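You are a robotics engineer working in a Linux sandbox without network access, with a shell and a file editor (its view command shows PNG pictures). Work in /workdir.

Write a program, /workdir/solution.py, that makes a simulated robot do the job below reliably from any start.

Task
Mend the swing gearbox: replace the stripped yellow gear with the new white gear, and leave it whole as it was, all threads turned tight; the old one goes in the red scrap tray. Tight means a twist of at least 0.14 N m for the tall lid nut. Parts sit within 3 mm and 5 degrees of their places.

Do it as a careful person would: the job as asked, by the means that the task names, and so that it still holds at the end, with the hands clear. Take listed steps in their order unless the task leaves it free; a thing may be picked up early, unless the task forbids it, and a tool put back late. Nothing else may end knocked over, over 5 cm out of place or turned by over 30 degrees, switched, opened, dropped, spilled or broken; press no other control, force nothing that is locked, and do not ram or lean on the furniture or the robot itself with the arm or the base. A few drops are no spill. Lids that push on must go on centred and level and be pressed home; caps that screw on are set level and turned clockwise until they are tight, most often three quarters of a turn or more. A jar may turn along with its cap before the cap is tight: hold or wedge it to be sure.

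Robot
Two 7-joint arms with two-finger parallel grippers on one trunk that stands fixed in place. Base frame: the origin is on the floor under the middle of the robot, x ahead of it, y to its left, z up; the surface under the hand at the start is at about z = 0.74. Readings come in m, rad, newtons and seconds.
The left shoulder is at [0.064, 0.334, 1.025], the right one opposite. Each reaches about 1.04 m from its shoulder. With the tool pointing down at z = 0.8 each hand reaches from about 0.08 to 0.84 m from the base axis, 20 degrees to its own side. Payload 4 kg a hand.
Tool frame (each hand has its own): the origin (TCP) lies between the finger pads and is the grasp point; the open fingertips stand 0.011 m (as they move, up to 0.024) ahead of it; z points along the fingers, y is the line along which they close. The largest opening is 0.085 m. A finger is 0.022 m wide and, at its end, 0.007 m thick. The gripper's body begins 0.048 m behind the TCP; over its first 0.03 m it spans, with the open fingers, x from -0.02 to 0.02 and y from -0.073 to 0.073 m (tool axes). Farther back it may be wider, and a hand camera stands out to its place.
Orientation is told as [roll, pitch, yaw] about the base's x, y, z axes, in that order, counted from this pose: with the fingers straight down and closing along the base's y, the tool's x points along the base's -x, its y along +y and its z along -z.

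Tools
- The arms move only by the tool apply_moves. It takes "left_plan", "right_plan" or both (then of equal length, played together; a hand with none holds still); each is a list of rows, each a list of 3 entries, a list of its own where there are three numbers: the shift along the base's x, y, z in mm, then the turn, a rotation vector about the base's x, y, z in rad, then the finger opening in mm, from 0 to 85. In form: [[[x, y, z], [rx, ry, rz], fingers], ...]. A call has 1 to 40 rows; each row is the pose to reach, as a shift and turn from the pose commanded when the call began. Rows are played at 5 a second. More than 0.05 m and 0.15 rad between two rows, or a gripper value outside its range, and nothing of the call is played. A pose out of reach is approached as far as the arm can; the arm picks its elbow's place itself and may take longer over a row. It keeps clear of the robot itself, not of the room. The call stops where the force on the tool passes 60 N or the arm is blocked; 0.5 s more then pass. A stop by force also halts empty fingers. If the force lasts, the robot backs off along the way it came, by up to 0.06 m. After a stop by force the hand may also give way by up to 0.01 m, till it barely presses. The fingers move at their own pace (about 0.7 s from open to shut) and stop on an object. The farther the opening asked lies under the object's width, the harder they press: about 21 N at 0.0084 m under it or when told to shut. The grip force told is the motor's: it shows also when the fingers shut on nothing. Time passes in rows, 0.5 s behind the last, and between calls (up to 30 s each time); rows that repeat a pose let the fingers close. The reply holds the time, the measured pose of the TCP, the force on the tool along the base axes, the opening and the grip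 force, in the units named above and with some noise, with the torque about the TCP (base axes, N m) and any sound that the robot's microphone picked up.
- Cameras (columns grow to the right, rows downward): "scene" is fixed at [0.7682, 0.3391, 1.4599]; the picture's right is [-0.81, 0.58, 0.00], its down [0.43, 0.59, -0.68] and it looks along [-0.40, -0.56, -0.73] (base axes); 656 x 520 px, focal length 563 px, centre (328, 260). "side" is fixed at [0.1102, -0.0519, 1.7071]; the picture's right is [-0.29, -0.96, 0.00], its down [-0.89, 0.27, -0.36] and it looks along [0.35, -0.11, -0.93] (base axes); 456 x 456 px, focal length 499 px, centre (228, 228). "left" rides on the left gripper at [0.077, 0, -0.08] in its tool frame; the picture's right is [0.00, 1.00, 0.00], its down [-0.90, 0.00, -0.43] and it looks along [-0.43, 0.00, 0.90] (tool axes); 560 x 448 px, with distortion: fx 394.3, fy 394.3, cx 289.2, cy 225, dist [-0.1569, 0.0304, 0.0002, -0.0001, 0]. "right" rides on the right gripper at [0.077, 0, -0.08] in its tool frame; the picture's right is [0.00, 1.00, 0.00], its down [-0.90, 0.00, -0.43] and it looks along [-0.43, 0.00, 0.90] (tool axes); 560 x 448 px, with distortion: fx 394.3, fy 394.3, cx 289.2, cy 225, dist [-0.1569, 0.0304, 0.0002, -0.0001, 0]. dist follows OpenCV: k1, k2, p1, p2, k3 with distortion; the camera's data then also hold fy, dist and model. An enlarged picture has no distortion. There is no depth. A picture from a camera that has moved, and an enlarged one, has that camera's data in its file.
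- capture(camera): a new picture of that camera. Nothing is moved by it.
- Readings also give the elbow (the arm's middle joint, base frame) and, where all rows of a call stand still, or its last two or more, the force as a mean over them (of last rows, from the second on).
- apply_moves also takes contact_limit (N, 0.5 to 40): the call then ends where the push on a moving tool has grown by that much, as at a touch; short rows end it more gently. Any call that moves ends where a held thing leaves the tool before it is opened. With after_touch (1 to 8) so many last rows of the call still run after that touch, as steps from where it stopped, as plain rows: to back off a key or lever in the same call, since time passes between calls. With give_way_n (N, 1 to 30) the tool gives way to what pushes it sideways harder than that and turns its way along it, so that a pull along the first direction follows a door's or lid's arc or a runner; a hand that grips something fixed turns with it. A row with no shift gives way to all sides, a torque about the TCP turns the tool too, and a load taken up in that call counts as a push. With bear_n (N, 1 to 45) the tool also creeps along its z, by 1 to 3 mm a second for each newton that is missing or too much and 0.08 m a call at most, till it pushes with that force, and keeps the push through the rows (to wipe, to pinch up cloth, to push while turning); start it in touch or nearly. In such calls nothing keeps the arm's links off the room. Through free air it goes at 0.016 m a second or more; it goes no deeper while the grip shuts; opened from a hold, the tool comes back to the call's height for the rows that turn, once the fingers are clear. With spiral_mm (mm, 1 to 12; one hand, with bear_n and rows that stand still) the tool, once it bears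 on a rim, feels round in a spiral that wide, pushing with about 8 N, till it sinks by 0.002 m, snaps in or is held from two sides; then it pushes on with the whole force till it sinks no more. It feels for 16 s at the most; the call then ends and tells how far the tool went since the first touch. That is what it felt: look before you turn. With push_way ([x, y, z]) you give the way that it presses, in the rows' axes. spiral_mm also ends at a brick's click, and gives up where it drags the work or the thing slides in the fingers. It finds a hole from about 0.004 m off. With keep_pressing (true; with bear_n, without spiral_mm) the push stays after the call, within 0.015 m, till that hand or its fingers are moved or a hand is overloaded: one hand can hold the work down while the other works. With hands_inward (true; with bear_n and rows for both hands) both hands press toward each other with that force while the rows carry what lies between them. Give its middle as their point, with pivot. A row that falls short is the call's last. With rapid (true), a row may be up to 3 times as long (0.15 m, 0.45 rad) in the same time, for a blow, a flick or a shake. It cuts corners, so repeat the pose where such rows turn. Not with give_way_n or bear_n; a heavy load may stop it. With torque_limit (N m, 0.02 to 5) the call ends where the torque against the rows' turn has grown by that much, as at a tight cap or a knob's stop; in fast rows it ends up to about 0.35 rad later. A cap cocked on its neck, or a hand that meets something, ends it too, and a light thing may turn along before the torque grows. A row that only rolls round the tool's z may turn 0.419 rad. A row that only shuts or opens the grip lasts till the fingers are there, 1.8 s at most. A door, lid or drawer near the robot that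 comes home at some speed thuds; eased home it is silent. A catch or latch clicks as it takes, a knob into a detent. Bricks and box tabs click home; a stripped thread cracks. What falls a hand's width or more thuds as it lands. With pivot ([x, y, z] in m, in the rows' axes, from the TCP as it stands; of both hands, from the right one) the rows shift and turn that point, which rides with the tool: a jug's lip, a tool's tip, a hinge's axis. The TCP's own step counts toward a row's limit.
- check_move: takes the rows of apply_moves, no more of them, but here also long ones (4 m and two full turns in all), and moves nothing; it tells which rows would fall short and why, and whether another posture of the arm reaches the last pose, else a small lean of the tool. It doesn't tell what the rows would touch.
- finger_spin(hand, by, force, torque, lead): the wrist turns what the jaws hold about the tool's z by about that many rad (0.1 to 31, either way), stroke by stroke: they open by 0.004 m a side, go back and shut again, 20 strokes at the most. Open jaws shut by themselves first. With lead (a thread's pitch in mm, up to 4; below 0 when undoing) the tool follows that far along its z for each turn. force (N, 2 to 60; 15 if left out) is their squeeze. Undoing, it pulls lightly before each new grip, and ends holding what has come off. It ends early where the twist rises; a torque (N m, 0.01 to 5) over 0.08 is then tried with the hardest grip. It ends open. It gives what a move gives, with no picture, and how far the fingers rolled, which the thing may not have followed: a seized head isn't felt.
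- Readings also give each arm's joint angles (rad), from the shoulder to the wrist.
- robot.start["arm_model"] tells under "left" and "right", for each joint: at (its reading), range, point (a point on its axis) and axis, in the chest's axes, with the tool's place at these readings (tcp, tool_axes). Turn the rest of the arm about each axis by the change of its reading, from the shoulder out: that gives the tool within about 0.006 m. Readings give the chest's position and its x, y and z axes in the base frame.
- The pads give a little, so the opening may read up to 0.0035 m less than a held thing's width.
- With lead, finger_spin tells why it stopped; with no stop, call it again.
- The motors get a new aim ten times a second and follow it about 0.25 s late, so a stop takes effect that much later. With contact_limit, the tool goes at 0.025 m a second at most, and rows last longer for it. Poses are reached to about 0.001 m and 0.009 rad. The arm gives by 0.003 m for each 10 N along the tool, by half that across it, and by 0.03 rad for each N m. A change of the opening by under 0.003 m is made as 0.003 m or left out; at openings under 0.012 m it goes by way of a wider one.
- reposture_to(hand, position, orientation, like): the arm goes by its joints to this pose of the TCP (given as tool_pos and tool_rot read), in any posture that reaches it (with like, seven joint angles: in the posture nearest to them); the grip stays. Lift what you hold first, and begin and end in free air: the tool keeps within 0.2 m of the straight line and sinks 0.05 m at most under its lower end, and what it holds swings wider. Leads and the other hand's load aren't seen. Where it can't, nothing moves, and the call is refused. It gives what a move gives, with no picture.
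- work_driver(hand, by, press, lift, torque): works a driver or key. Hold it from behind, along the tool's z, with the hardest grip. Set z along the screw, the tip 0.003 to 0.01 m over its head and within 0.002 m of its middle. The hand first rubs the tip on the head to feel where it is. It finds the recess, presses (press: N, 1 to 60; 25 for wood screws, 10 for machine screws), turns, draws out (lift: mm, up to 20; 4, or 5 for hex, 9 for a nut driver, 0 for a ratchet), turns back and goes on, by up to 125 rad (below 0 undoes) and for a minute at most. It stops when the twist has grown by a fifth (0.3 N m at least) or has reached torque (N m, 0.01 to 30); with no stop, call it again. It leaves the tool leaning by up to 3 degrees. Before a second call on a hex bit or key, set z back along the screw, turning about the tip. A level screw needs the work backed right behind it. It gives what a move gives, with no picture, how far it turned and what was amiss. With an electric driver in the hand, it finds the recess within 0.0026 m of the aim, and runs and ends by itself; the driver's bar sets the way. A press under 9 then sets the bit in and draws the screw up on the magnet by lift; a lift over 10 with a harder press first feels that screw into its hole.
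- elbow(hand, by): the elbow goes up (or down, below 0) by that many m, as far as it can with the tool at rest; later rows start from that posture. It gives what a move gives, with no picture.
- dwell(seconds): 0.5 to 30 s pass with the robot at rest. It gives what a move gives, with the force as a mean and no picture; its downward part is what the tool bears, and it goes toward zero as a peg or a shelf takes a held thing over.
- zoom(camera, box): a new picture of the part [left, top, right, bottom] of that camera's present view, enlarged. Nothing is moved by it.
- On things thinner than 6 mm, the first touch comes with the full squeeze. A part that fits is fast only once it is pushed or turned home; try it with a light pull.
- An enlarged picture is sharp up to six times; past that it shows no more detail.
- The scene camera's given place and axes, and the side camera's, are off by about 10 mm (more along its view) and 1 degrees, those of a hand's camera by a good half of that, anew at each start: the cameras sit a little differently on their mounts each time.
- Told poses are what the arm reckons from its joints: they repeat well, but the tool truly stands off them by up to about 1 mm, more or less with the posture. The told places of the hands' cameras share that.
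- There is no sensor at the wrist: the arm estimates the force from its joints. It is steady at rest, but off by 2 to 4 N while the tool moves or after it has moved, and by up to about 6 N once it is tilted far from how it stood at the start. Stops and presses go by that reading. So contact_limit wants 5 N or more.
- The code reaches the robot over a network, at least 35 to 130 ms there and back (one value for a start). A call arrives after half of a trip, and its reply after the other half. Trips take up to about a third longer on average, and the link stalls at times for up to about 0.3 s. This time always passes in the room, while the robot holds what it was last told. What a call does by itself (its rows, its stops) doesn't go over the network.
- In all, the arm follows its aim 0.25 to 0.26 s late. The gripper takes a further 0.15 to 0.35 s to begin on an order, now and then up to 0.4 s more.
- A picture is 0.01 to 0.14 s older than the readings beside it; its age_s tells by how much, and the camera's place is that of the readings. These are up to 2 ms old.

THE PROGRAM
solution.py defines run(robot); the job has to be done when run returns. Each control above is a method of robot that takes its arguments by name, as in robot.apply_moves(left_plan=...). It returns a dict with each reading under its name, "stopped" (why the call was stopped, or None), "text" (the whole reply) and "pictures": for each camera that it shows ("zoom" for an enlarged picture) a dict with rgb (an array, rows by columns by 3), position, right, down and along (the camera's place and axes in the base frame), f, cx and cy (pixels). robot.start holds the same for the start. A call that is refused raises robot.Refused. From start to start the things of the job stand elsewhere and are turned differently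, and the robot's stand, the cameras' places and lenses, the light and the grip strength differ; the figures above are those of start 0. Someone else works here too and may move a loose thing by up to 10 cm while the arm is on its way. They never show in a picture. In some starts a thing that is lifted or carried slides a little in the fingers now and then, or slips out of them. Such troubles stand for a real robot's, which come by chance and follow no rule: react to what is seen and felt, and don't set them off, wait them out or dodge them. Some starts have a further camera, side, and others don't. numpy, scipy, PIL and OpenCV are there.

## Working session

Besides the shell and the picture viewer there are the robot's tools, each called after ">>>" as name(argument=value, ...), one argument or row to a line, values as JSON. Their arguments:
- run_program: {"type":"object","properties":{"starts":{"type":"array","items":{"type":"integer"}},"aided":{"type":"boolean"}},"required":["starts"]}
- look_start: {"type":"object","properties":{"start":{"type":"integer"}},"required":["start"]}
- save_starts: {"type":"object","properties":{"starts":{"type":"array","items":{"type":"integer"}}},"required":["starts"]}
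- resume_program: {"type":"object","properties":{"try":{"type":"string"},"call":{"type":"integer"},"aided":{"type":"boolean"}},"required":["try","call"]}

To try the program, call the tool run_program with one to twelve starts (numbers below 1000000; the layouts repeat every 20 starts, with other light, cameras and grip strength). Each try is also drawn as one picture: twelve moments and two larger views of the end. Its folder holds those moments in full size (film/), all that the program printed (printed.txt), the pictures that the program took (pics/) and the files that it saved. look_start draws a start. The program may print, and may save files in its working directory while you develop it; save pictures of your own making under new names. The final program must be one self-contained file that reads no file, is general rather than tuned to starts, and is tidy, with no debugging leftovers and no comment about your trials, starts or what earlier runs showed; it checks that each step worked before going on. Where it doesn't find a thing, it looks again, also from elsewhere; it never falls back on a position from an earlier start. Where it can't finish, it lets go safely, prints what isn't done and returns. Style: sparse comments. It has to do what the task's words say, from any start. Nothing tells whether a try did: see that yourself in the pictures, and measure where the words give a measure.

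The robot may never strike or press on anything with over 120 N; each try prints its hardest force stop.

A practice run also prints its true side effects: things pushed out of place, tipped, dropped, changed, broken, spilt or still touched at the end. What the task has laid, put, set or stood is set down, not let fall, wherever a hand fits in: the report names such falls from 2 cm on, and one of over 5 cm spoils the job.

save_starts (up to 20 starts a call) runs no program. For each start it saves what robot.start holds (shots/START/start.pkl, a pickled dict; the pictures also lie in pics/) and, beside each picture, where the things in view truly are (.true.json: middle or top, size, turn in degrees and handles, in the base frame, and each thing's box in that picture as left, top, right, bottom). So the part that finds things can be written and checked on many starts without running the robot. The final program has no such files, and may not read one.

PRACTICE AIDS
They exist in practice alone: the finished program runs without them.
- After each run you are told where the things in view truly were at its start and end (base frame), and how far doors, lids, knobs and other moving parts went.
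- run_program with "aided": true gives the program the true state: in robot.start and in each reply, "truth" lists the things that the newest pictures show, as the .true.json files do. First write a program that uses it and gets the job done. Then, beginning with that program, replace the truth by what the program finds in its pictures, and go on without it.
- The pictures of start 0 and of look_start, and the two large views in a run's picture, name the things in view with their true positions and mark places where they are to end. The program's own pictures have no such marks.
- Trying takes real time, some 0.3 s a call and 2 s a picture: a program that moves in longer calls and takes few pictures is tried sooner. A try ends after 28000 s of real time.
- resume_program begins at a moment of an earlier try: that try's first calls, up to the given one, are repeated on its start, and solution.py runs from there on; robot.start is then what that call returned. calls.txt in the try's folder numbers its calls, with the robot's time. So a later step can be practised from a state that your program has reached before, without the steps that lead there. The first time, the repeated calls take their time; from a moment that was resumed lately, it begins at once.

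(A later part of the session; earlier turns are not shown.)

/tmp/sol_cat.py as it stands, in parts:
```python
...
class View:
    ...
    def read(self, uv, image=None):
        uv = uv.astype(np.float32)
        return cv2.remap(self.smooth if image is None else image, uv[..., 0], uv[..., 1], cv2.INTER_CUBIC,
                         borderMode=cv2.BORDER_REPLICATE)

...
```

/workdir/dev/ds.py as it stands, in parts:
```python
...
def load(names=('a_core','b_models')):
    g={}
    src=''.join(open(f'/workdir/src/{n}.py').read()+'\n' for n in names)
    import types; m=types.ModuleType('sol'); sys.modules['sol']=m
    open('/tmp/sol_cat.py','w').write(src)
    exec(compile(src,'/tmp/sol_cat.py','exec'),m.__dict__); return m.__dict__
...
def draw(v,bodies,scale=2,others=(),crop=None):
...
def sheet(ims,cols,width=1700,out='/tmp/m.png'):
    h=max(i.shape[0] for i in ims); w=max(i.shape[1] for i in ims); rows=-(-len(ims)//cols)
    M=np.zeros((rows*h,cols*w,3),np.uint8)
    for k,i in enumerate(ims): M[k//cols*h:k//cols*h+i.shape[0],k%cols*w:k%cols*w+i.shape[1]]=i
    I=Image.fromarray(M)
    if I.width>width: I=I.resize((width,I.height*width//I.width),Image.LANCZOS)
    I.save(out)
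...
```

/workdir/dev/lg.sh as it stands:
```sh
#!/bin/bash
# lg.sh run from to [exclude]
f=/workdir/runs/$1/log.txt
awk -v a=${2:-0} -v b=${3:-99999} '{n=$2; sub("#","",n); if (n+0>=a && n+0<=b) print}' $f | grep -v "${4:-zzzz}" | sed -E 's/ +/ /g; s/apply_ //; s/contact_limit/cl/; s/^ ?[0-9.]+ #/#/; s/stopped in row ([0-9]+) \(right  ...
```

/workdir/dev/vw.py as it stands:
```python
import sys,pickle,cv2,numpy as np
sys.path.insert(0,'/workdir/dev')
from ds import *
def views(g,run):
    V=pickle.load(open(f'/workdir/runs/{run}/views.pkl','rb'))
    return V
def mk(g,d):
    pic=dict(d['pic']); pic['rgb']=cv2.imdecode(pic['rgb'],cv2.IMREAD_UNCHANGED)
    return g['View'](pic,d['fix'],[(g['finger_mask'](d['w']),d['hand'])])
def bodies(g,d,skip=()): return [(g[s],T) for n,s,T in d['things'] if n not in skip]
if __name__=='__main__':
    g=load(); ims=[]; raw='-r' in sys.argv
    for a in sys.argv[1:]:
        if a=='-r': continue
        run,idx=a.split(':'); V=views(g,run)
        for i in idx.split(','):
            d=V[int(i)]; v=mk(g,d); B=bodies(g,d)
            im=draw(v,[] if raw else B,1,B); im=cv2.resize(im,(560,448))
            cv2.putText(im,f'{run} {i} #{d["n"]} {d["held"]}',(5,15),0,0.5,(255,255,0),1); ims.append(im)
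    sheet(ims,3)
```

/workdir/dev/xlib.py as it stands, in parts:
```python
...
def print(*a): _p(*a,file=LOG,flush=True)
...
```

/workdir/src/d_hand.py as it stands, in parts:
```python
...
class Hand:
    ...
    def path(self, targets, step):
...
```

```bash
cd /workdir; W=190 dev/lg.sh 035_start62 234 250 "look "; echo;  W=190 dev/lg.sh 035_start68 228 243 "look "
```

```text
#234 2 [390. -148.7 825.3] [0.002, -0.002, 1.518] F [-0.5 1.2 -0.8] Tz 0.22 w14.7 g35 sw36
#235 19 {'cl': 14} [390.5 -148.2 898.5] [0.002, -0.002, 1.52] F [1.6 0. -1.3] Tz -0.1 w14.7 g35 sw35
#235 -> grip old gear True [390.35 -147.66 865.67] r[0.004, -0.0, -0.048]
#235 -> take old gear None [390.35 -147.66 865.67] r[0.004, -0.0, -0.048]
#235 put old gear
#237 13 [348.6 -314.2 908.4] [0.004, -0.002, -3.108] F [-0.6 2.1 -1.5] Tz -0.15 w14.7 g35 sw85
#238 25 {'cl': 10} [349.3 -314.6 791.5] [0.0, 0.003, -3.111] F [0.2 -1. -0.7] Tz 0.37 w14.7 g35 sw84
#240 sight_held old gear was [0.47 0.11 -32.83] r[0.002, -0.002, -1.568]
#240 fit GEAR 0.76 moved [-0.02 0.03 -0.14]
#240 fit GEAR 0.76 moved [-0.02 0.03 -0.14]
#240 fit GEAR 0.22 moved [0.02 0.04 1.28]
#240 fit GEAR 0.15 moved [0. 0.11 -0.27]
#240 fit GEAR 0.20 moved [0. 0.12 -0.03]
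#240 fit GEAR 0.24 moved [0.1 -0.03 0.01]
#240 fit GEAR 0.13 moved [-0.03 0.18 0.17]
#240 fit GEAR 0.20 moved [0.02 0.06 -0.08]
#240 -> sight_held old gear None local [0.48 0.08 -32.98] r[0.008, -0.002, -1.569]
#240 fit TRAY 0.36 moved [-0.06 0.73 -0. ]
#240 fit TRAY 0.32 moved [1.17 -0.13 -0.02]
#240 fit TRAY 0.57 moved [-0.64 -0.38 -0.09]
#240 fit TRAY 0.30 moved [-0.95 0.27 -0.05]
#240 -> track tray False [375.07 -318.42 740.36] r[-0.0, -0.0, 3.039]
#242 4 [340.4 -314.9 907.8] [0.0, 0.012, -3.1] F [3.1 0.5 -2.7] Tz -0.02 w14.7 g35 sw85
#243 25 {'cl': 10} [340.6 -314.9 790.7] [0.0, 0.011, -3.102] F [-0.2 -2.1 -1. ] Tz 0.08 w14.7 g35 sw83
#245 sight_held old gear was [0.48 0.08 -32.98] r[0.008, -0.002, -1.569]
#245 fit GEAR 0.74 moved [-0.14 0.01 -0.09]
#245 fit GEAR 0.74 moved [-0.14 0.01 -0.09]
#245 fit GEAR 0.20 moved [0.03 -0.1 -0.04]
#245 fit GEAR 0.20 moved [-0. 0.13 -0.24]
#245 fit GEAR 0.19 moved [-0.01 0.08 0.08]
#245 fit GEAR 0.24 moved [0.1 0.1 0.2]
#245 fit GEAR 0.13 moved [-0.01 0.12 0.1 ]
#245 fit GEAR 0.17 moved [0.05 0.02 0.07]
#245 -> sight_held old gear None local [0.63 0.07 -33.06] r[0.014, -0.002, -1.568]
#245 fit TRAY 0.83 moved [0.06 -0.03 -0.1 ]
#245 fit TRAY 0.84 moved [-0.09 -0.01 -0.1 ]
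#245 -> track tray True [375.13 -318.45 740.26] r[-0.0, 0.0, 3.036]
#245 lower old gear
#246 3 [340.7 -314.9 785.3] [0.0, 0.011, -3.11] F [1.6 -0.8 -0.8] Tz 0.02 w14.7 g35 sw83
#247 6 {'cl': 6} [340.9 -314.8 776.8] [0.0, 0.011, -3.108] F [1.6 -0.3 3.1] Tz 0.04 w14.7 g35 sw82
#247 -> lower old gear True [340.64 -314.87 743.73] r[0.003, -0.002, 1.607]
#248 2 [340.9 -314.8 776.9] [0.0, 0.011, -3.108] F [1.1 -0.3 -1.3] Tz 0.09 w20.1 g0 sw82
#249 5 [340.2 -315. 802.1] [0.0, 0.011, -3.108] F [0.4 0.4 -1.2] Tz 0.02 w20.1 g0 sw84

#229 13 [455.3 -310. 907.1] [-0.002, -0.006, -3.093] F [-0.7 0.8 -0.2] Tz 0.0 w14.8 g29 sw108
#230 25 {'cl': 10} [455. -310.3 789.8] [-0.002, -0.004, -3.088] F [-0.1 0.9 1.6] Tz 0.1 w14.8 g29 sw108
#232 sight_held old gear was [-0.32 0.1 -32.86] r[-0.003, 0.0, -1.574]
#232 fit GEAR 0.68 moved [-0.18 -0.23 -0.16]
#232 fit GEAR 0.68 moved [-0.19 -0.24 -0.17]
#232 fit GEAR 0.59 moved [-0.08 -0.25 1.8 ]
#232 fit GEAR 0.21 moved [0.02 -0.35 -0.88]
#232 fit GEAR 0.18 moved [0.04 -0.31 -0.2 ]
#232 fit GEAR 0.29 moved [-0.02 -0.29 0.07]
#232 fit GEAR 0.19 moved [-0.05 -0.26 1.31]
#232 fit GEAR 0.15 moved [0.02 -0.25 0.27]
#232 -> sight_held old gear None local [-0.12 0.32 -33.04] r[0.003, 0.003, -1.571]
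#232 fit TRAY 0.66 moved [-0.41 0.14 -0.02]
#232 fit TRAY 0.64 moved [-0.43 0.14 -0.02]
#232 -> track tray True [437.04 -313.95 739.29] r[-0.0, -0.0, 0.193]
#232 lower old gear
#233 3 [454.8 -310.8 784.2] [-0.007, 0.004, -3.087] F [-0.8 1. 0.8] Tz 0.08 w14.8 g28 sw106
#234 6 {'cl': 6} [454.9 -310.5 776.5] [-0.007, 0.002, -3.087] F [-1.2 -0.3 1. ] Tz 0.1 w14.8 g28 sw107 STOP6 TOUCH
#234 -> lower old gear True [455.09 -310.58 743.46] r[0.001, -0.004, 1.625]
#235 2 [454.9 -310.5 776.5] [-0.007, 0.002, -3.087] F [-1. -0.2 0.6] Tz 0.08 w20.0 g0 sw107
#236 5 [455.3 -310.5 800.8] [-0.007, 0.004, -3.087] F [0. 1.3 -1.2] Tz -0.01 w20.0 g0 sw108
#238 fit TRAY 0.47 moved [0.25 -0.01 -0.01]
#238 fit TRAY 0.47 moved [0.26 -0.02 -0.01]
#238 fit TRAY 0.50 moved [0.4 -0.48 -0.08]
#238 fit TRAY 0.76 moved [-0.78 -0.99 -0.09]
#238 -> track tray True [437.76 -316.44 739.2 ] r[-0.0, -0.0, 0.19]
#238 fit GEAR 0.14 moved [-0.08 0.14 -0.02]
#238 fit GEAR 0.16 moved [-0.16 0.25 -0.04]
#238 fit GEAR 0.12 moved [-0.08 0.21 -0.02]
#238 fit GEAR 0.16 moved [-0.24 0.28 0.01]
#238 fit GEAR 0.11 moved [-0.02 0.11 0.01]
#238 fit GEAR 0.16 moved [-0.07 0.6 -0.04]
#238 fit GEAR 0.18 moved [0.06 0.28 -0. ]
#238 fit GEAR 0.15 moved [-0.24 0.32 -0.01]
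#238 -> sight old gear False local [18. 0. 4.] r[0.0, 0.0, 1.432]
#238 -> put old gear False [455.44 -313.05 743.2 ] r[-0.0, 0.0, 1.622]
#238 take old gear
#239 -> choose_grasp old gear hand [455.44 -313.05 776.2 ] r[0.0, 0.0, -3.091] w15 o20 proper True clr 9.1
#240 2 {'cl': 10} [455.7 -312.6 801.8] [0.0, -0.005, -3.087] F [-1.5 0.9 0.1] Tz -0.01 w32.0 g0 sw109
#242 fit TRAY 0.78 moved [-0.14 -0.08 -0.03]
#242 fit TRAY 0.80 moved [-0.14 -0.09 -0.03]
#242 -> track tray True [437.62 -316.53 739.18] r[-0.0, -0.0, 0.19]
#242 fit GEAR 0.11 moved [0.03 0.13 0.03]
#242 fit GEAR 0.13 moved [0.06 0.3 0.04]
#242 fit GEAR 0.11 moved [-0.07 0.23 -0.03]
#242 fit GEAR 0.14 moved [-0.26 0.32 -0.02]
#242 fit GEAR 0.10 moved [-0.03 0.22 -0.02]
#242 fit GEAR 0.15 moved [-0.08 0.51 -0.05]
#242 fit GEAR 0.17 moved [0.03 0.31 0.01]
#242 fit GEAR 0.16 moved [-0.06 0.37 0.02]
#242 -> sight old gear False local [18. 0. 4.] r[0.0, 0.0, 1.432]
#242 seek old gear
#243 19 [455.8 -308. 1056.8] [0.0, 0.353, 1.569] F [0.6 0.8 -0.3] Tz 0.04 w32.0 g0 sw59
```

```bash
cd /workdir; grep -n "look " runs/035_start62/log.txt | awk '{print $3,$5}' | tr '\n' ' ' | cut -c1-900; echo; grep -n "look " runs/035_start68/log.txt | awk '{print $3,$5}' | tr '\n' ' '| cut -c1-900; W=190 dev/lg.sh 035_start62 10 30 "apply_"
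```

```text
#4 0 #6 1 #8 2 #10 3 #12 4 #14 5 #16 6 #18 7 #20 8 #22 9 #24 10 #26 11 #28 12 #31 14 #34 16 #37 18 #49 20 #65 22 #68 24 #71 26 #74 28 #78 30 #87 32 #93 34 #98 36 #133 38 #139 40 #144 42 #179 44 #185 46 #190 48 #199 50 #205 52 #210 54 #219 56 #225 58 #230 60 #239 62 #244 64 #250 66 #255 68 #264 70 #270 72 #275 74 #284 76 #290 78 #295 80 #304 82 #310 84 #315 86 #324 88 #360 90 #365 92 #374 94 #410 96 #415 98 #424 100 #428 102 look pose-aim 

#4 0 #6 1 #8 2 #10 3 #12 4 #14 5 #16 6 #18 7 #20 8 #22 9 #24 10 #26 11 #28 12 #31 14 #34 16 #37 18 #43 20 #57 22 #60 24 #63 26 #66 28 #70 30 #79 32 #85 34 #90 36 #125 38 #131 40 #136 42 #171 44 #177 46 #182 48 #191 50 #197 52 #202 54 #211 56 #217 58 #222 60 #231 62 #237 64 #241 66 #244 68 #247 70 #250 72 #253 74 #258 76 #267 78 #273 80 #278 82 #287 84 #293 86 #298 88 #307 90 #313 92 #318 94 #327 96 #333 98 #338 100 #347 102 #383 104 #388 106 #397 108 look pose-aim look pose-aim look pose-aim look pose-aim 
#10 look 3 pose-aim [0.51 0.33 0.48] [-3. 1. -2.]
#12 look 4 pose-aim [-0.19 -0.15 0.2 ] [4. -4. -4.]
#14 look 5 pose-aim [0.27 0.05 0.05] [-4. -1. -4.]
#16 look 6 pose-aim [0.17 0.61 0.18] [-1. 0. 3.]
#18 look 7 pose-aim [-0.18 0.18 -0.45] [4. -1. 0.]
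#20 look 8 pose-aim [-0.24 0.08 0.29] [6. 4. -4.]
#20 calibrate 0.85 [390.15 -148.41 740.48] r[0.003, -0.0, -0.008] 2.8s
#20 find_support tray
#20 find_oblong 0.85 [382.33 -314.81 740.55] r[0.004, -0.0, 3.038] 0.7s
#22 look 9 pose-aim [-0.36 -0.11 -0.16] [0. 2. 2.]
#22 fit TRAY 0.39 moved [-0.54 -0.96 0.01]
#22 fit TRAY 0.38 moved [-0.57 -1. 0. ]
#22 fit TRAY 0.58 moved [-0.62 -0.24 -0.03]
#22 fit TRAY 0.44 moved [0.74 0.26 -0.01]
#22 -> find_support tray None [383.21 -318.04 740.45] r[0.0, 0.0, 3.038]
#22 find_support board
#22 find_oblong 0.81 [445.49 66.56 742.05] r[0.001, -0.001, 0.166] 0.7s
#24 look 10 pose-aim [0.01 -0.45 -0.23] [-4. 5. 5.]
#24 fit BOARD 0.75 moved [-1.16 0.64 0.03]
#24 fit BOARD 0.79 moved [-1.44 0.61 0.03]
#26 look 11 pose-aim [0.43 -0.02 -0.26] [2. 4. 3.]
#26 fit PEGS 0.63 moved [-0.39 -0.48 0.78]
#26 fit PEGS 0.07 moved [-0.49 -0.15 0.63]
#26 -> find_support board None [443.94 66.72 741.28] r[0.0, -0.0, 0.163]
#26 seek new gear
#28 look 12 pose-aim [-0.15 -0.34 0.27] [-3. 1. -1.]
#29 find_part 0.72 [352.75 14.41 748.71] r[0.641, 0.067, -1.505] 2.8s
```

```bash
cd /workdir; python3 dev/vw.py 035_start62:0,9,62,63,64,65
```

```text
(no output)
```

View /tmp/m.png

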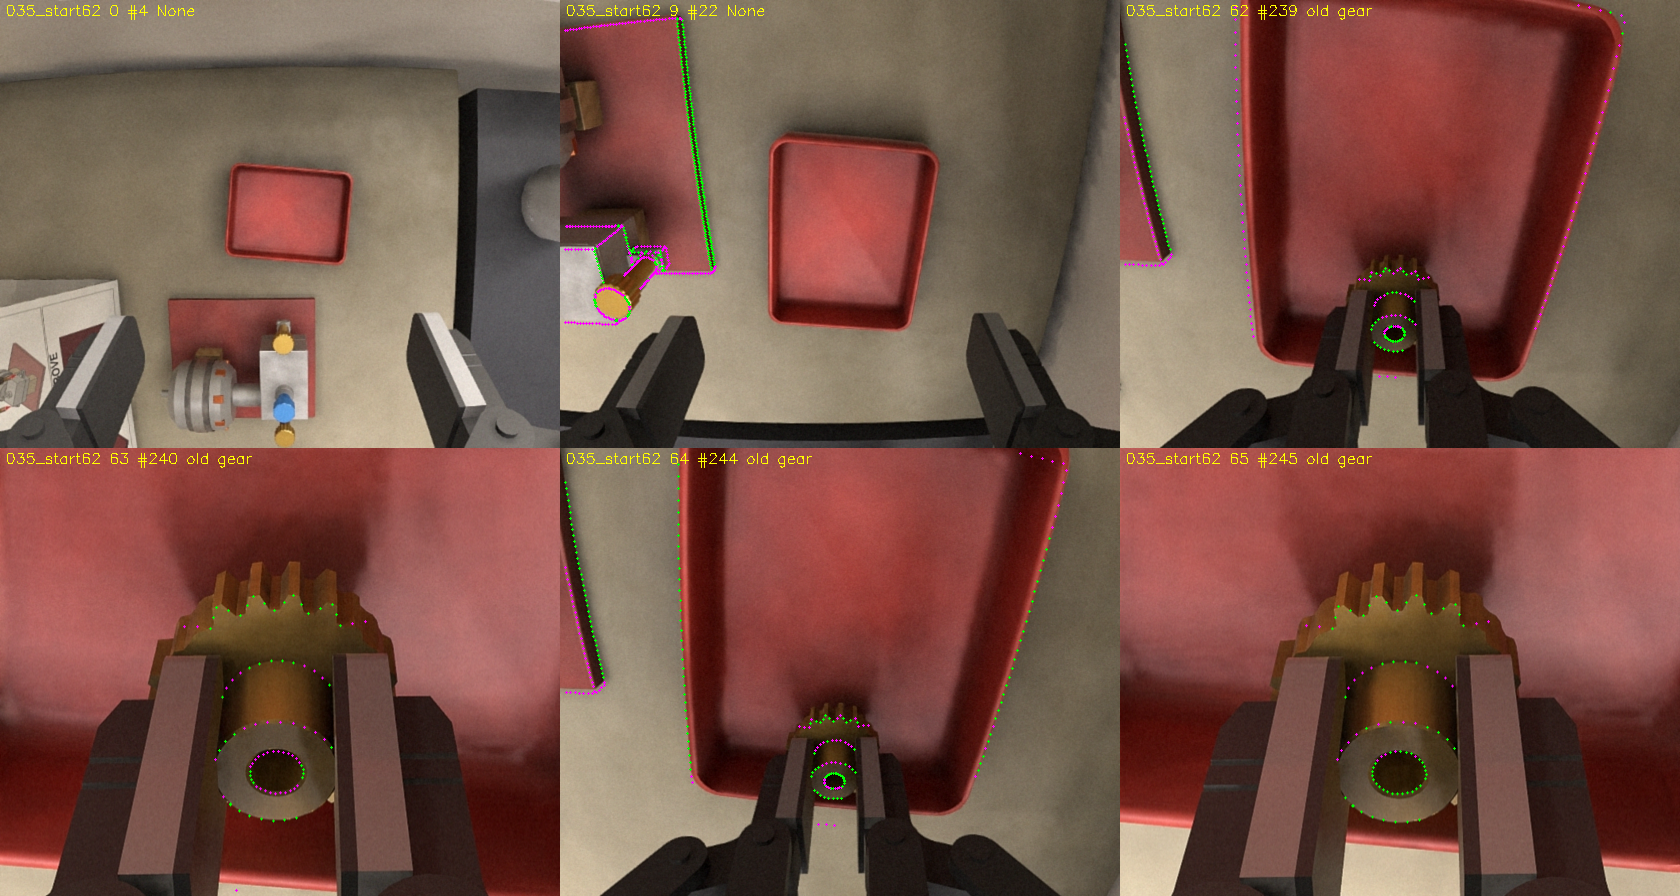

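```bash
cd /workdir; cat dev/ds.py | head -60; cat > dev/t19.py <<'E'
import sys; sys.path.insert(0,'/workdir/dev')
from vw import *
from scipy.optimize import minimize
g=load(('a_core','b_models','c_find'))
pose,mapped,fit,Shape,Prism=[g[k] for k in 'pose mapped fit Shape Prism'.split()]
def oblong(a,b,r,z):
    pts=[np.array([sx*(a-r),sy*(b-r)])+r*np.array([np.cos(t),np.sin(t)]) for k,(sx,sy) in enumerate([(1,1),(-1,1),(-1,-1),(1,-1)]) for t in (k+np.linspace(0,1,5))*np.pi/2]
    return Prism(np.array(pts),z,z,'line')
D=[]
for s in range(60,72):
    V=views(g,f'035_start{s}'); fix=V[12]['fix']
    T=[T for n,_,T in V[12]['things'] if n=='tray'][0]
    vs=[]
    for d in (V[0],V[9]):
        d=dict(d,fix=fix); vs.append(mk(g,d))
    D.append((vs,T,bodies(g,V[12],('tray',))))
def ev(a,b,h,r=10,t=None):
    S=Shape([oblong(a,b,r,h)]+([oblong(a-t,b-t,r-t,h)] if t else []),3)
    ms=[fit(S,T,vs,[4,4,.05,1e-4,1e-4,.02],(3,2,1.2,.8),o) for vs,T,o in D]
    return np.mean([m.score for m in ms]),np.min([m.score for m in ms])
for a,b,h in [(65,50,28),(64,49,28),(66,51,28),(65,50,26),(65,50,25),(65,50,27),(64.5,49.5,27),(65,50,24),(66,51,26),(66,51,24)]:
    print(a,b,h,np.round(ev(a,b,h),2),np.round(ev(a,b,h,10,3),2))
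E
OMP_NUM_THREADS=1 python3 dev/t19.py
```

```text
import pickle,glob,sys,numpy as np
from PIL import Image
np.set_printoptions(precision=3,suppress=True,linewidth=170)
def load(names=('a_core','b_models')):
    g={}
    src=''.join(open(f'/workdir/src/{n}.py').read()+'\n' for n in names)
    import types; m=types.ModuleType('sol'); sys.modules['sol']=m
    open('/tmp/sol_cat.py','w').write(src)
    exec(compile(src,'/tmp/sol_cat.py','exec'),m.__dict__); return m.__dict__
def sets(pat='02[123]_*'):
    for f in sorted(glob.glob(f'/workdir/runs/{pat}/cal.pkl')):
        D,T=pickle.load(open(f,'rb')); yield f.split('/')[-2],D,T
def toolT(d):
    T=np.eye(4); T[:3,:3]=d['R']; T[:3,3]=d['p']*1000; return T
def draw(v,bodies,scale=2,others=(),crop=None):
    import cv2
    im=cv2.resize(v.rgb.astype(np.uint8),None,fx=scale,fy=scale,interpolation=cv2.INTER_CUBIC); al=[]
    for shape,T in bodies:
        pts,uv,n=v.edges(shape,T,others)
        if not len(uv): continue
        al.append(uv)
        span=max(2,0.4*v.scale(T[:3,3])); o,c=v.nearest_edges(uv,n,span)
        for p,oo,cc in zip(uv,o,c):
            cv2.circle(im,tuple(int(round(c)) for c in (p+.5)*scale-.5),1,(0,255,0) if abs(oo)<.4*span and cc>8 else (255,0,255),-1)
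    if crop and al:
        uv=np.vstack(al)*scale; c=(uv.min(0)+uv.max(0))/2; h=max((uv.max(0)-uv.min(0)).max()/2+20,40)
        M=np.array([[crop/2/h,0,crop/2-c[0]*crop/2/h],[0,crop/2/h,crop/2-c[1]*crop/2/h]])
        im=cv2.warpAffine(im,M,(crop,crop),flags=cv2.INTER_AREA)
    return im
def sheet(ims,cols,width=1700,out='/tmp/m.png'):
    h=max(i.shape[0] for i in ims); w=max(i.shape[1] for i in ims); rows=-(-len(ims)//cols)
    M=np.zeros((rows*h,cols*w,3),np.uint8)
    for k,i in enumerate(ims): M[k//cols*h:k//cols*h+i.shape[0],k%cols*w:k%cols*w+i.shape[1]]=i
    I=Image.fromarray(M)
    if I.width>width: I=I.resize((width,I.height*width//I.width),Image.LANCZOS)
    I.save(out)
def dims_fit(g,make,d0,dsig,cases,spans=(0.6,0.5,0.4,0.4)):
    """cases: list of (pose, slack, views, others[, mountslack]); joint GN over dims with per-case nuisance (Schur)"""
    d=np.array(d0,float); pose,mapped,inverse=g['pose'],g['mapped'],g['inverse']
    nud=[pose(s[:3],s[3:]) for s in np.eye(6)*1e-4]
    for reach in spans:
        sh=make(d); alt=[make(d+np.eye(len(d))[i]*1e-4) for i in range(len(d))]
        A=np.diag(np.array(dsig,float)**-2); b=(np.array(d0)-d)/np.array(dsig)**2; sc=[]
        for c in cases:
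            ms=c.get('mount')
            m=g['fit'](sh,c['pose'],c['views'],c['slack'],(reach*1.5,reach),c.get('others',()),mount_slack=ms); T=m.pose; sc.append(m.score); c['fit']=T
            sp=np.r_[c['slack'],() if ms is None else ms]; n=len(sp)
            dx=inverse(c['pose'])@T; x=np.r_[dx[:3,3],g['rotvec'](dx),np.zeros(n-6)]
            H=np.zeros((n+len(d),)*2); H[:n,:n]=np.diag(sp**-2.); r=np.zeros(n+len(d)); r[:n]=-x/sp**2
            for v in c['views']:
                idx=sh.seen_from(mapped(inverse(T),v.eye)); idx=idx[v.clear(mapped(T,sh.points[idx]),c.get('others',()))]
                if len(idx)<8: continue
                pts,uv,nr=v.edges(sh,T,c.get('others',()))
                span=max(2,reach*v.scale(mapped(T,pts.mean(0)))); o,con=v.nearest_edges(uv,nr,span)
                w=np.clip((con-3)/10,0,1)/(1+(o/(.35*span))**2)**2*40/len(pts)/(.15*span)**2
                ch=inverse(v.camera)@T
                U=[v.pixels(mapped(ch@N,pts)) for N in nud]+[v.pixels(mapped(inverse(N)@ch,pts)) for N in nud[:n-6]]+[v.pixels(mapped(ch,a.points[idx])) if len(a.points)==len(sh.points) else uv for a in alt]
                J=np.array([((u-uv)*nr).sum(1) for u in U])/1e-4
                H+=(J*w)@J.T; r+=(J*w)@o
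            K=H[n:,:n]@np.linalg.inv(H[:n,:n]); A+=H[n:,n:]-K@H[:n,n:]; b+=r[n:]-K@r[:n]
65 50 28 [0.72 0.52] [0.69 0.44]
64 49 28 [0.69 0.56] [0.56 0.42]
66 51 28 [0.47 0.37] [0.52 0.4 ]
65 50 26 [0.67 0.47] [0.59 0.35]
65 50 25 [0.62 0.38] [0.56 0.31]
65 50 27 [0.7  0.48] [0.64 0.39]
64.5 49.5 27 [0.62 0.47] [0.49 0.33]
65 50 24 [0.6  0.36] [0.5 0.3]
66 51 26 [0.52 0.4 ] [0.49 0.31]
66 51 24 [0.66 0.28] [0.58 0.34]
```

```bash
cd /workdir; cat >> dev/t19.py <<'E'
print()
for a,b,h,t in [(65,50,29,3),(65,50,30,3),(65,50,31,3),(65,50,32,3),(64.5,49.5,29,2.5),(64.5,49.5,30,2.5),(64,49,30,2),(64,49,31,2),(65,50,29,2),(65,50,30,2),(65,50,28,2.5)]:
    print(a,b,h,t,np.round(ev(a,b,h),2),np.round(ev(a,b,h,10,t),2))
ims=[]
S=Shape([oblong(65,50,10,28)],3)
for vs,T,o in D[:6]:
    m=fit(S,T,vs,[4,4,.05,1e-4,1e-4,.02],(3,2,1.2,.8),o)
    ims+=[draw(vs[1],[(S,m.pose)],3,o,560)]
sheet(ims,3)
E
sed -i 's/^for a,b,h in \[(65,50,28),.*/for a,b,h in []:/' dev/t19.py; OMP_NUM_THREADS=1 python3 dev/t19.py
```

```text
65 50 29 3 [0.64 0.38] [0.66 0.41]
65 50 30 3 [0.6  0.46] [0.6  0.43]
65 50 31 3 [0.55 0.41] [0.55 0.4 ]
65 50 32 3 [0.5  0.35] [0.49 0.41]
64.5 49.5 29 2.5 [0.73 0.56] [0.72 0.52]
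64.5 49.5 30 2.5 [0.69 0.47] [0.67 0.48]
64 49 30 2 [0.61 0.52] [0.63 0.51]
64 49 31 2 [0.63 0.46] [0.58 0.44]
65 50 29 2 [0.64 0.38] [0.5  0.36]
65 50 30 2 [0.6  0.46] [0.52 0.37]
65 50 28 2.5 [0.72 0.52] [0.67 0.42]
```

View /tmp/m.png

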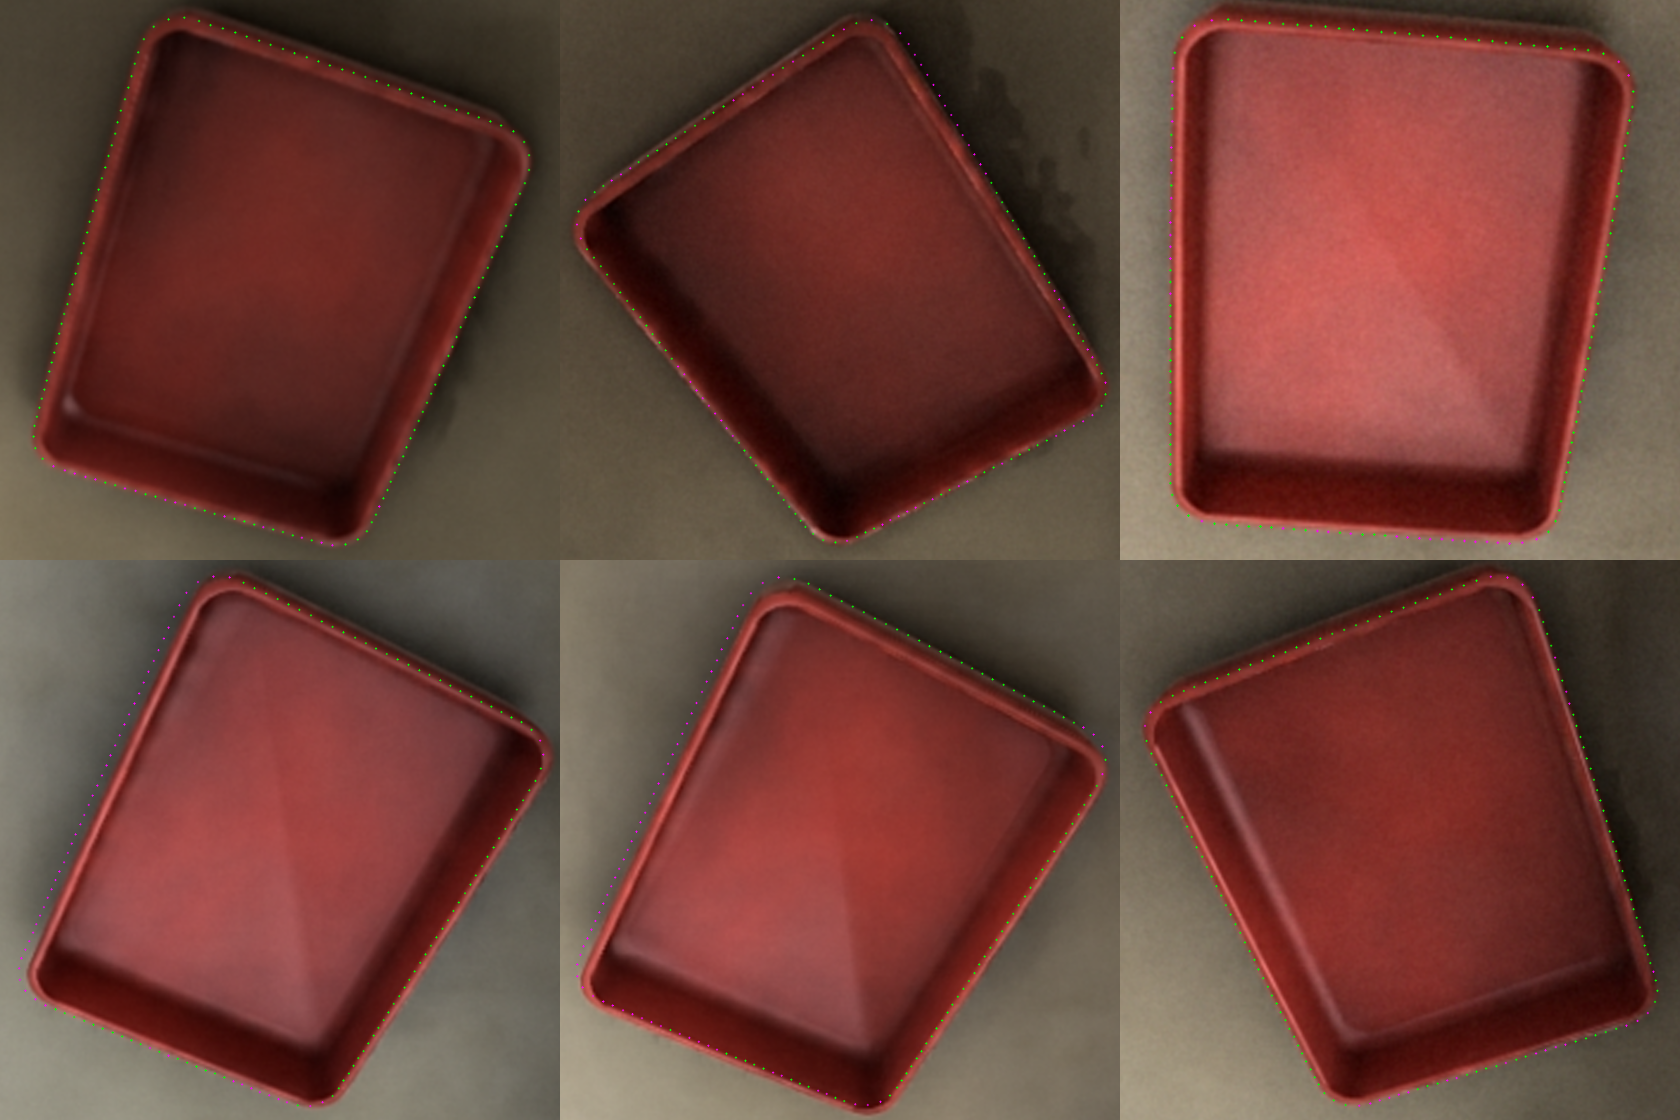

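```bash
cd /workdir; python3 - <<'E'
s=open('dev/t19.py').read()
s=s[:s.index('def ev(')]+'''
block=g['block']
def make(d):
    a,b,h,t,lo=d
    return Shape([oblong(a,b,9,h),oblong(a-t,b-t,9-t,h),oblong(a,b,9,lo)]+[block(*side,0,27.5,'mask') for side in ((-63.5,-62,-44,44),(62,63.5,-44,44),(-59,59,-48.5,-47),(-59,59,47,48.5))]+[block(-62,62,-47,47,0,4,'mask')],3)
def ev(d):
    S=make(d); ms=[fit(S,T,vs,[4,4,.05,1e-4,1e-4,.02],(3,2,1.2,.8),o) for vs,T,o in D]
    return np.mean([m.score for m in ms]),np.min([m.score for m in ms])
for d in [(65,50,28,3,0),(64.5,49.5,28,2.5,0),(64.5,49.5,28,3,0),(64.7,49.7,28,3,1),(64.7,49.7,28,3,2),(64.7,49.7,28,3,3),(64.7,49.7,28.5,3,1),(64.7,49.7,27.5,3,1),(64.7,49.7,28,3.4,1),(64.7,49.7,28,2.6,1)]:
    print(d,np.round(ev(d),2),flush=True)
'''
open('dev/t19.py','w').write(s)
E
OMP_NUM_THREADS=1 python3 dev/t19.py
```

```text
(65, 50, 28, 3, 0) [0.69 0.43]
(64.5, 49.5, 28, 2.5, 0) [0.66 0.42]
(64.5, 49.5, 28, 3, 0) [0.58 0.33]
(64.7, 49.7, 28, 3, 1) [0.65 0.45]
(64.7, 49.7, 28, 3, 2) [0.64 0.44]
(64.7, 49.7, 28, 3, 3) [0.64 0.44]
(64.7, 49.7, 28.5, 3, 1) [0.69 0.44]
(64.7, 49.7, 27.5, 3, 1) [0.61 0.39]
(64.7, 49.7, 28, 3.4, 1) [0.56 0.29]
(64.7, 49.7, 28, 2.6, 1) [0.69 0.41]
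```

```bash
cd /workdir; python3 - <<'E'
s=open('dev/t19.py').read()
s=s[:s.index('def ev(')]+'''
tr=np.array([(413,-335),(461,-374),(383,-320),(344,-333),(348,-318),(308,-426),(301,-340),(396,-326),(439,-316),(427,-387),(359,-409),(379,-375)])
gb=np.array([(390,-150)]*5+[(390,-250)]+[(390,-150)]*4+[(390,-200),(390,-150)])
masks=g['TRAY'].prisms[2:]+g['TRAY'].prisms[:1]
for name,S in dict(old=g['TRAY'],two=Shape([oblong(65,50,9,28),oblong(62,47,6,28)],3),sq=Shape([block(-65,65,-50,50,28,28,'line'),block(-62,62,-47,47,28,28,'line')],3),three=make((65,50,28,3,0))).items():
    E=[];sc=[]
    for (vs,T,o),t,b in zip(D,tr,gb):
        off=o[0][1][:2,3]-b
        for dx in ((3,0),(0,3),(-3,-3)):
            m=g['follow'](S,pose([*dx,0])@T,vs[1:],o,10); E.append(np.linalg.norm(m.pose[:2,3]-off-t)); sc.append(m.score)
    print(name,np.round(E,0).astype(int),np.mean(E).round(2),np.mean(sc).round(2),np.min(sc).round(2))
'''
open('dev/t19.py','w').write(s)
E
OMP_NUM_THREADS=1 python3 dev/t19.py
```

```text
old [3 3 5 2 1 3 3 2 1 4 1 2 2 2 2 4 2 2 4 2 4 3 1 1 3 1 1 2 2 2 3 3 3 2 3 2] 2.45 0.63 0.44
two [3 3 0 0 0 0 3 3 1 3 0 0 0 0 0 4 0 0 4 3 1 3 1 1 3 1 1 1 1 1 3 3 3 3 3 1] 1.62 0.64 0.5
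sq [3 3 0 0 0 0 3 3 3 3 0 0 0 0 3 4 3 3 4 3 1 3 1 1 3 1 1 1 1 1 3 3 3 3 2 2] 1.9 0.59 0.41
three [3 3 0 0 0 0 3 3 3 3 1 2 0 0 2 4 0 3 4 3 1 1 1 1 1 1 1 1 1 1 3 0 2 1 1 1] 1.56 0.64 0.47
```

```bash
cd /workdir; W=150 dev/lg.sh 034_start0 312 375 "apply_\| fit \|TRUE [^s]" | head -50; python3 dev/vw.py 034_start0:112,113,114,115,116,117 -r
```

```text
#312 TRUE stripped yellow gear (0.389, -0.15, 0.876) -90.0 0
#312 -> grip old gear True [389.46 -148.44 865.58] r[0.002, -0.001, -0.04]
#312 -> take old gear None [389.46 -148.44 865.58] r[0.002, -0.001, -0.04]
#312 put old gear
#313 TRUE stripped yellow gear (0.389, -0.15, 0.875) -90.0 0
#313 HARNESS left the tool old gear [390.75 -178.93 908. ]
#314 TRUE stripped yellow gear (0.398, -0.157, 0.805) 157.0 90
#316 seek old gear
#318 look 112 pose-aim [-0.22 -0.41 0.23] [3. -0. 0.]
#321 look 114 pose-aim [-0.07 0.04 -0.2 ] [4. -0. 1.]
#324 look 116 pose-aim [-0.32 -0.06 0.23] [1. 0. 2.]
#325 -> find_on_post old gear 0.17 [391.5 -151.19 791.11] r[0.002, -0.001, 0.205]
#327 look 118 pose-aim [0.39 0.04 0.18] [-3. 1. -3.]
#328 find_part 0.34 [394.24 -166.17 795.16] r[0.598, -0.102, -0.264] 2.6s
#330 look 120 pose-aim [-0.28 -0.59 -0.47] [3. -3. 0.]
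#333 look 122 pose-aim [-0.08 0.34 0.35] [-2. -2. -4.]
#336 look 124 pose-aim [0.3 0.19 -0.33] [0. -1. -0.]
#337 find_part 0.19 [398. -168.36 797.46] r[0.606, -0.07, -0.745] 4.4s
#337 -> find_loose old gear 0.21 [394.1 -165.67 793.65] r[0.618, -0.096, -0.266]
#339 look 126 pose-aim [-0.18 0.16 0.24] [4. 1. -2.]
#340 find_part 0.66 [389.23 -209.87 754.59] r[1.923, -0.141, -3.066] 3.0s
#342 look 128 pose-aim [0.09 -0.09 -0.36] [-2. 0. 0.]
#345 look 130 pose-aim [0.05 -0.05 0.14] [-2. 3. 0.]
#346 find_part 0.11 [388.97 -183.49 745.37] r[0.0, 0.0, 0.188] 3.1s
#346 -> find_loose old gear 0.11 [388.97 -183.49 745.37] r[0.0, 0.0, 0.188]
#348 look 132 pose-aim [-0.17 0.17 0.17] [1. -3. -2.]
#349 find_part 0.27 [402.33 -152.29 798.55] r[0.579, 0.021, 3.127] 3.0s
#350 find_part 0.00 None 1.8s
#352 look 135 pose-aim [0.15 -0.25 0.4 ] [4. -2. 3.]
#355 look 137 pose-aim [-0.33 0.23 -0.19] [-3. -1. 1.]
#358 look 139 pose-aim [0.35 0.19 -0.39] [4. 0. 1.]
#359 find_part 0.20 [384.31 -165.16 797.32] r[0.642, -0.074, 0.556] 4.4s
#359 -> find_loose old gear 0.20 [384.31 -165.16 797.32] r[0.642, -0.074, 0.556]
#361 look 141 pose-aim [-0.37 -0.8 -0.01] [4. -1. -0.]
#362 find_part 0.32 [407.54 -182.57 805.47] r[2.17, -0.056, -1.508] 3.0s
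#363 find_part 0.12 [301.67 112.8 756.75] r[2.133, -0.546, 0.065] 1.1s
#364 find_part 0.11 [379.81 112.75 756.95] r[2.157, -0.316, 0.359] 1.3s
#365 find_part 0.22 [356.25 67.56 746.68] r[0.458, -0.056, -2.578] 3.2s
#367 look 146 pose-aim [-0.04 -0.11 0.25] [-0. -1. 3.]
#370 repost 0 [400.6 -129.8 1029.8] [0.002, 0.002, 1.574] F [-0.8 0.4 0.3] Tz -0.16 w19.6 g0 sw48
#372 look 148 pose-aim [-0.92 0.12 0.45] [-0. -1. -3.]
#375 look 150 pose-aim [-0.56 -0.05 -0.09] [-1. 2. -6.]
```

View /tmp/m.png

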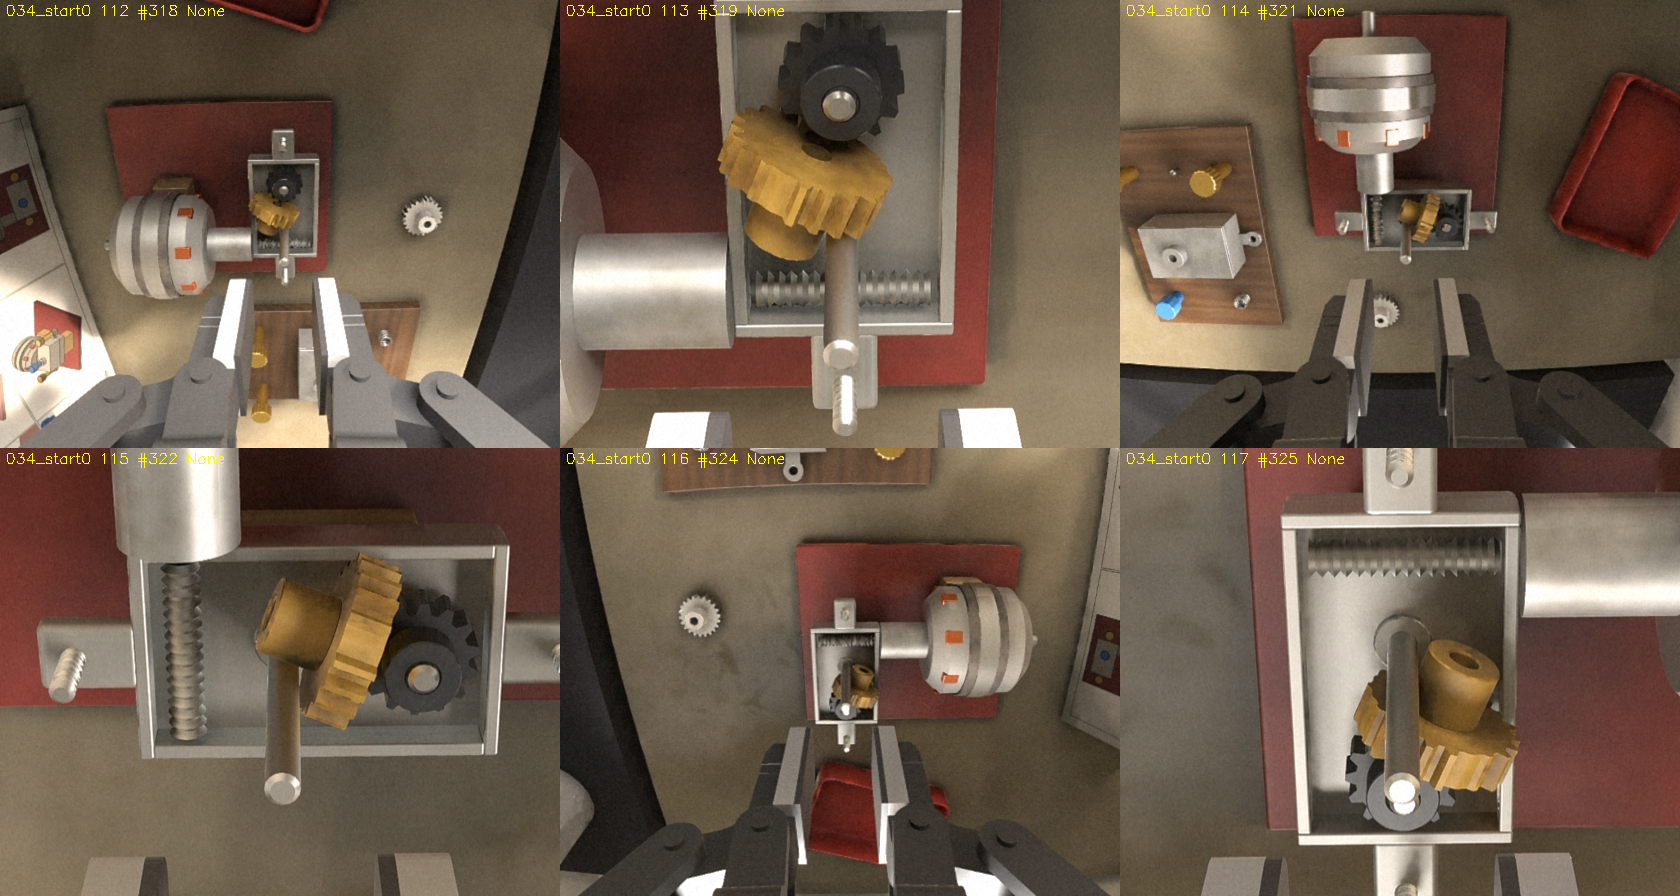

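```bash
cd /workdir; cat dev/drops.py; python3 - <<'E'
import pickle
V=pickle.load(open('/workdir/runs/034_start0/views.pkl','rb'))
print([ (t['name'],t.get('centre'),t.get('tilt')) for t in V[113]['truth']][:12]); print(V[113].keys(), V[113]['pic'].keys())
E
```

```text
import sys,glob,re; sys.path.insert(0,'/workdir/dev')
from vw import *
KEY={'new white gear':'new','stripped yellow gear':'old','gearbox lid':'lid','tall lid nut':'nut','blue swing knob':'knob','clutch spring':'spring'}
def cases(g):
    """yields run, kind, centre, tilt, wide views, zoom views, fixed things, other centres"""
    for f in sorted(glob.glob('/workdir/runs/026_*/index.pkl')):
        run=f.split('/')[-2]; V=views(g,run); I=pickle.load(open(f,'rb'))
        wide=[mk(g,V[i]) for t,k,i in I if k=='survey']
        fixed=[(g[s],T) for n,s,T in V[-1]['things'] if n in('gearbox','board','tray')]
        Z={}
        for t,k,i in I:
            if k=='zoom': Z.setdefault((t['name'],tuple(t['centre']),t['tilt']),[]).append(i)
        for (name,c,tilt),idx in Z.items():
            yield run[9:],KEY[name],np.array(c)*1000,tilt,wide,[mk(g,V[i]) for i in idx],fixed,[(KEY[k[0]],np.array(k[1])*1000) for k in Z if k[1]!=c]
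    for run,n0,kind,pt,tilt in (('027_start49',207,'spring',(381,-107,754),90),('027_start50',247,'spring',(365,-156,754),0),('027_start55',108,'nut',(378,27,760),81)):
        V=views(g,run); W=[d for d in V if d['n']>=n0]; c=np.array(pt,float)
        vs=[mk(g,d) for d in W[:40]]
        yield run[9:],kind,c,tilt,[v for v in vs if v.focal<450][:8],[v for v in vs if v.focal>450 and v.inside(v.project(c[None]))[0]][:3],bodies(g,W[0]),[]
[('black crank gear', [0.389, -0.177, 0.8], 0), ('new white gear', [0.273, -0.125, 0.75], 0), ('clutch spring', [0.294, 0.001, 0.758], 0), ('gearbox lid', [0.356, 0.029, 0.77], 0), ('tall lid nut', [0.417, 0.078, 0.772], 0), ('tall lid nut', [0.417, -0.007, 0.772], 0), ('blue swing knob', [0.294, 0.069, 0.764], 0), ('stripped yellow gear', [0.398, -0.157, 0.805], 90), ('scrap', None, None), ('table fan motor', [0.439, -0.147, 0.795], 0), ('red scrap tray', [0.413, -0.335, 0.754], 0), ('gearbox parts board', [0.355, 0.035, 0.75], 0)]
dict_keys(['n', 't', 'pic', 'hand', 'aim', 'w', 'fix', 'held', 'things', 'truth']) dict_keys(['position', 'right', 'down', 'along', 'f', 'cx', 'cy', 'age_s', 'rgb'])
```

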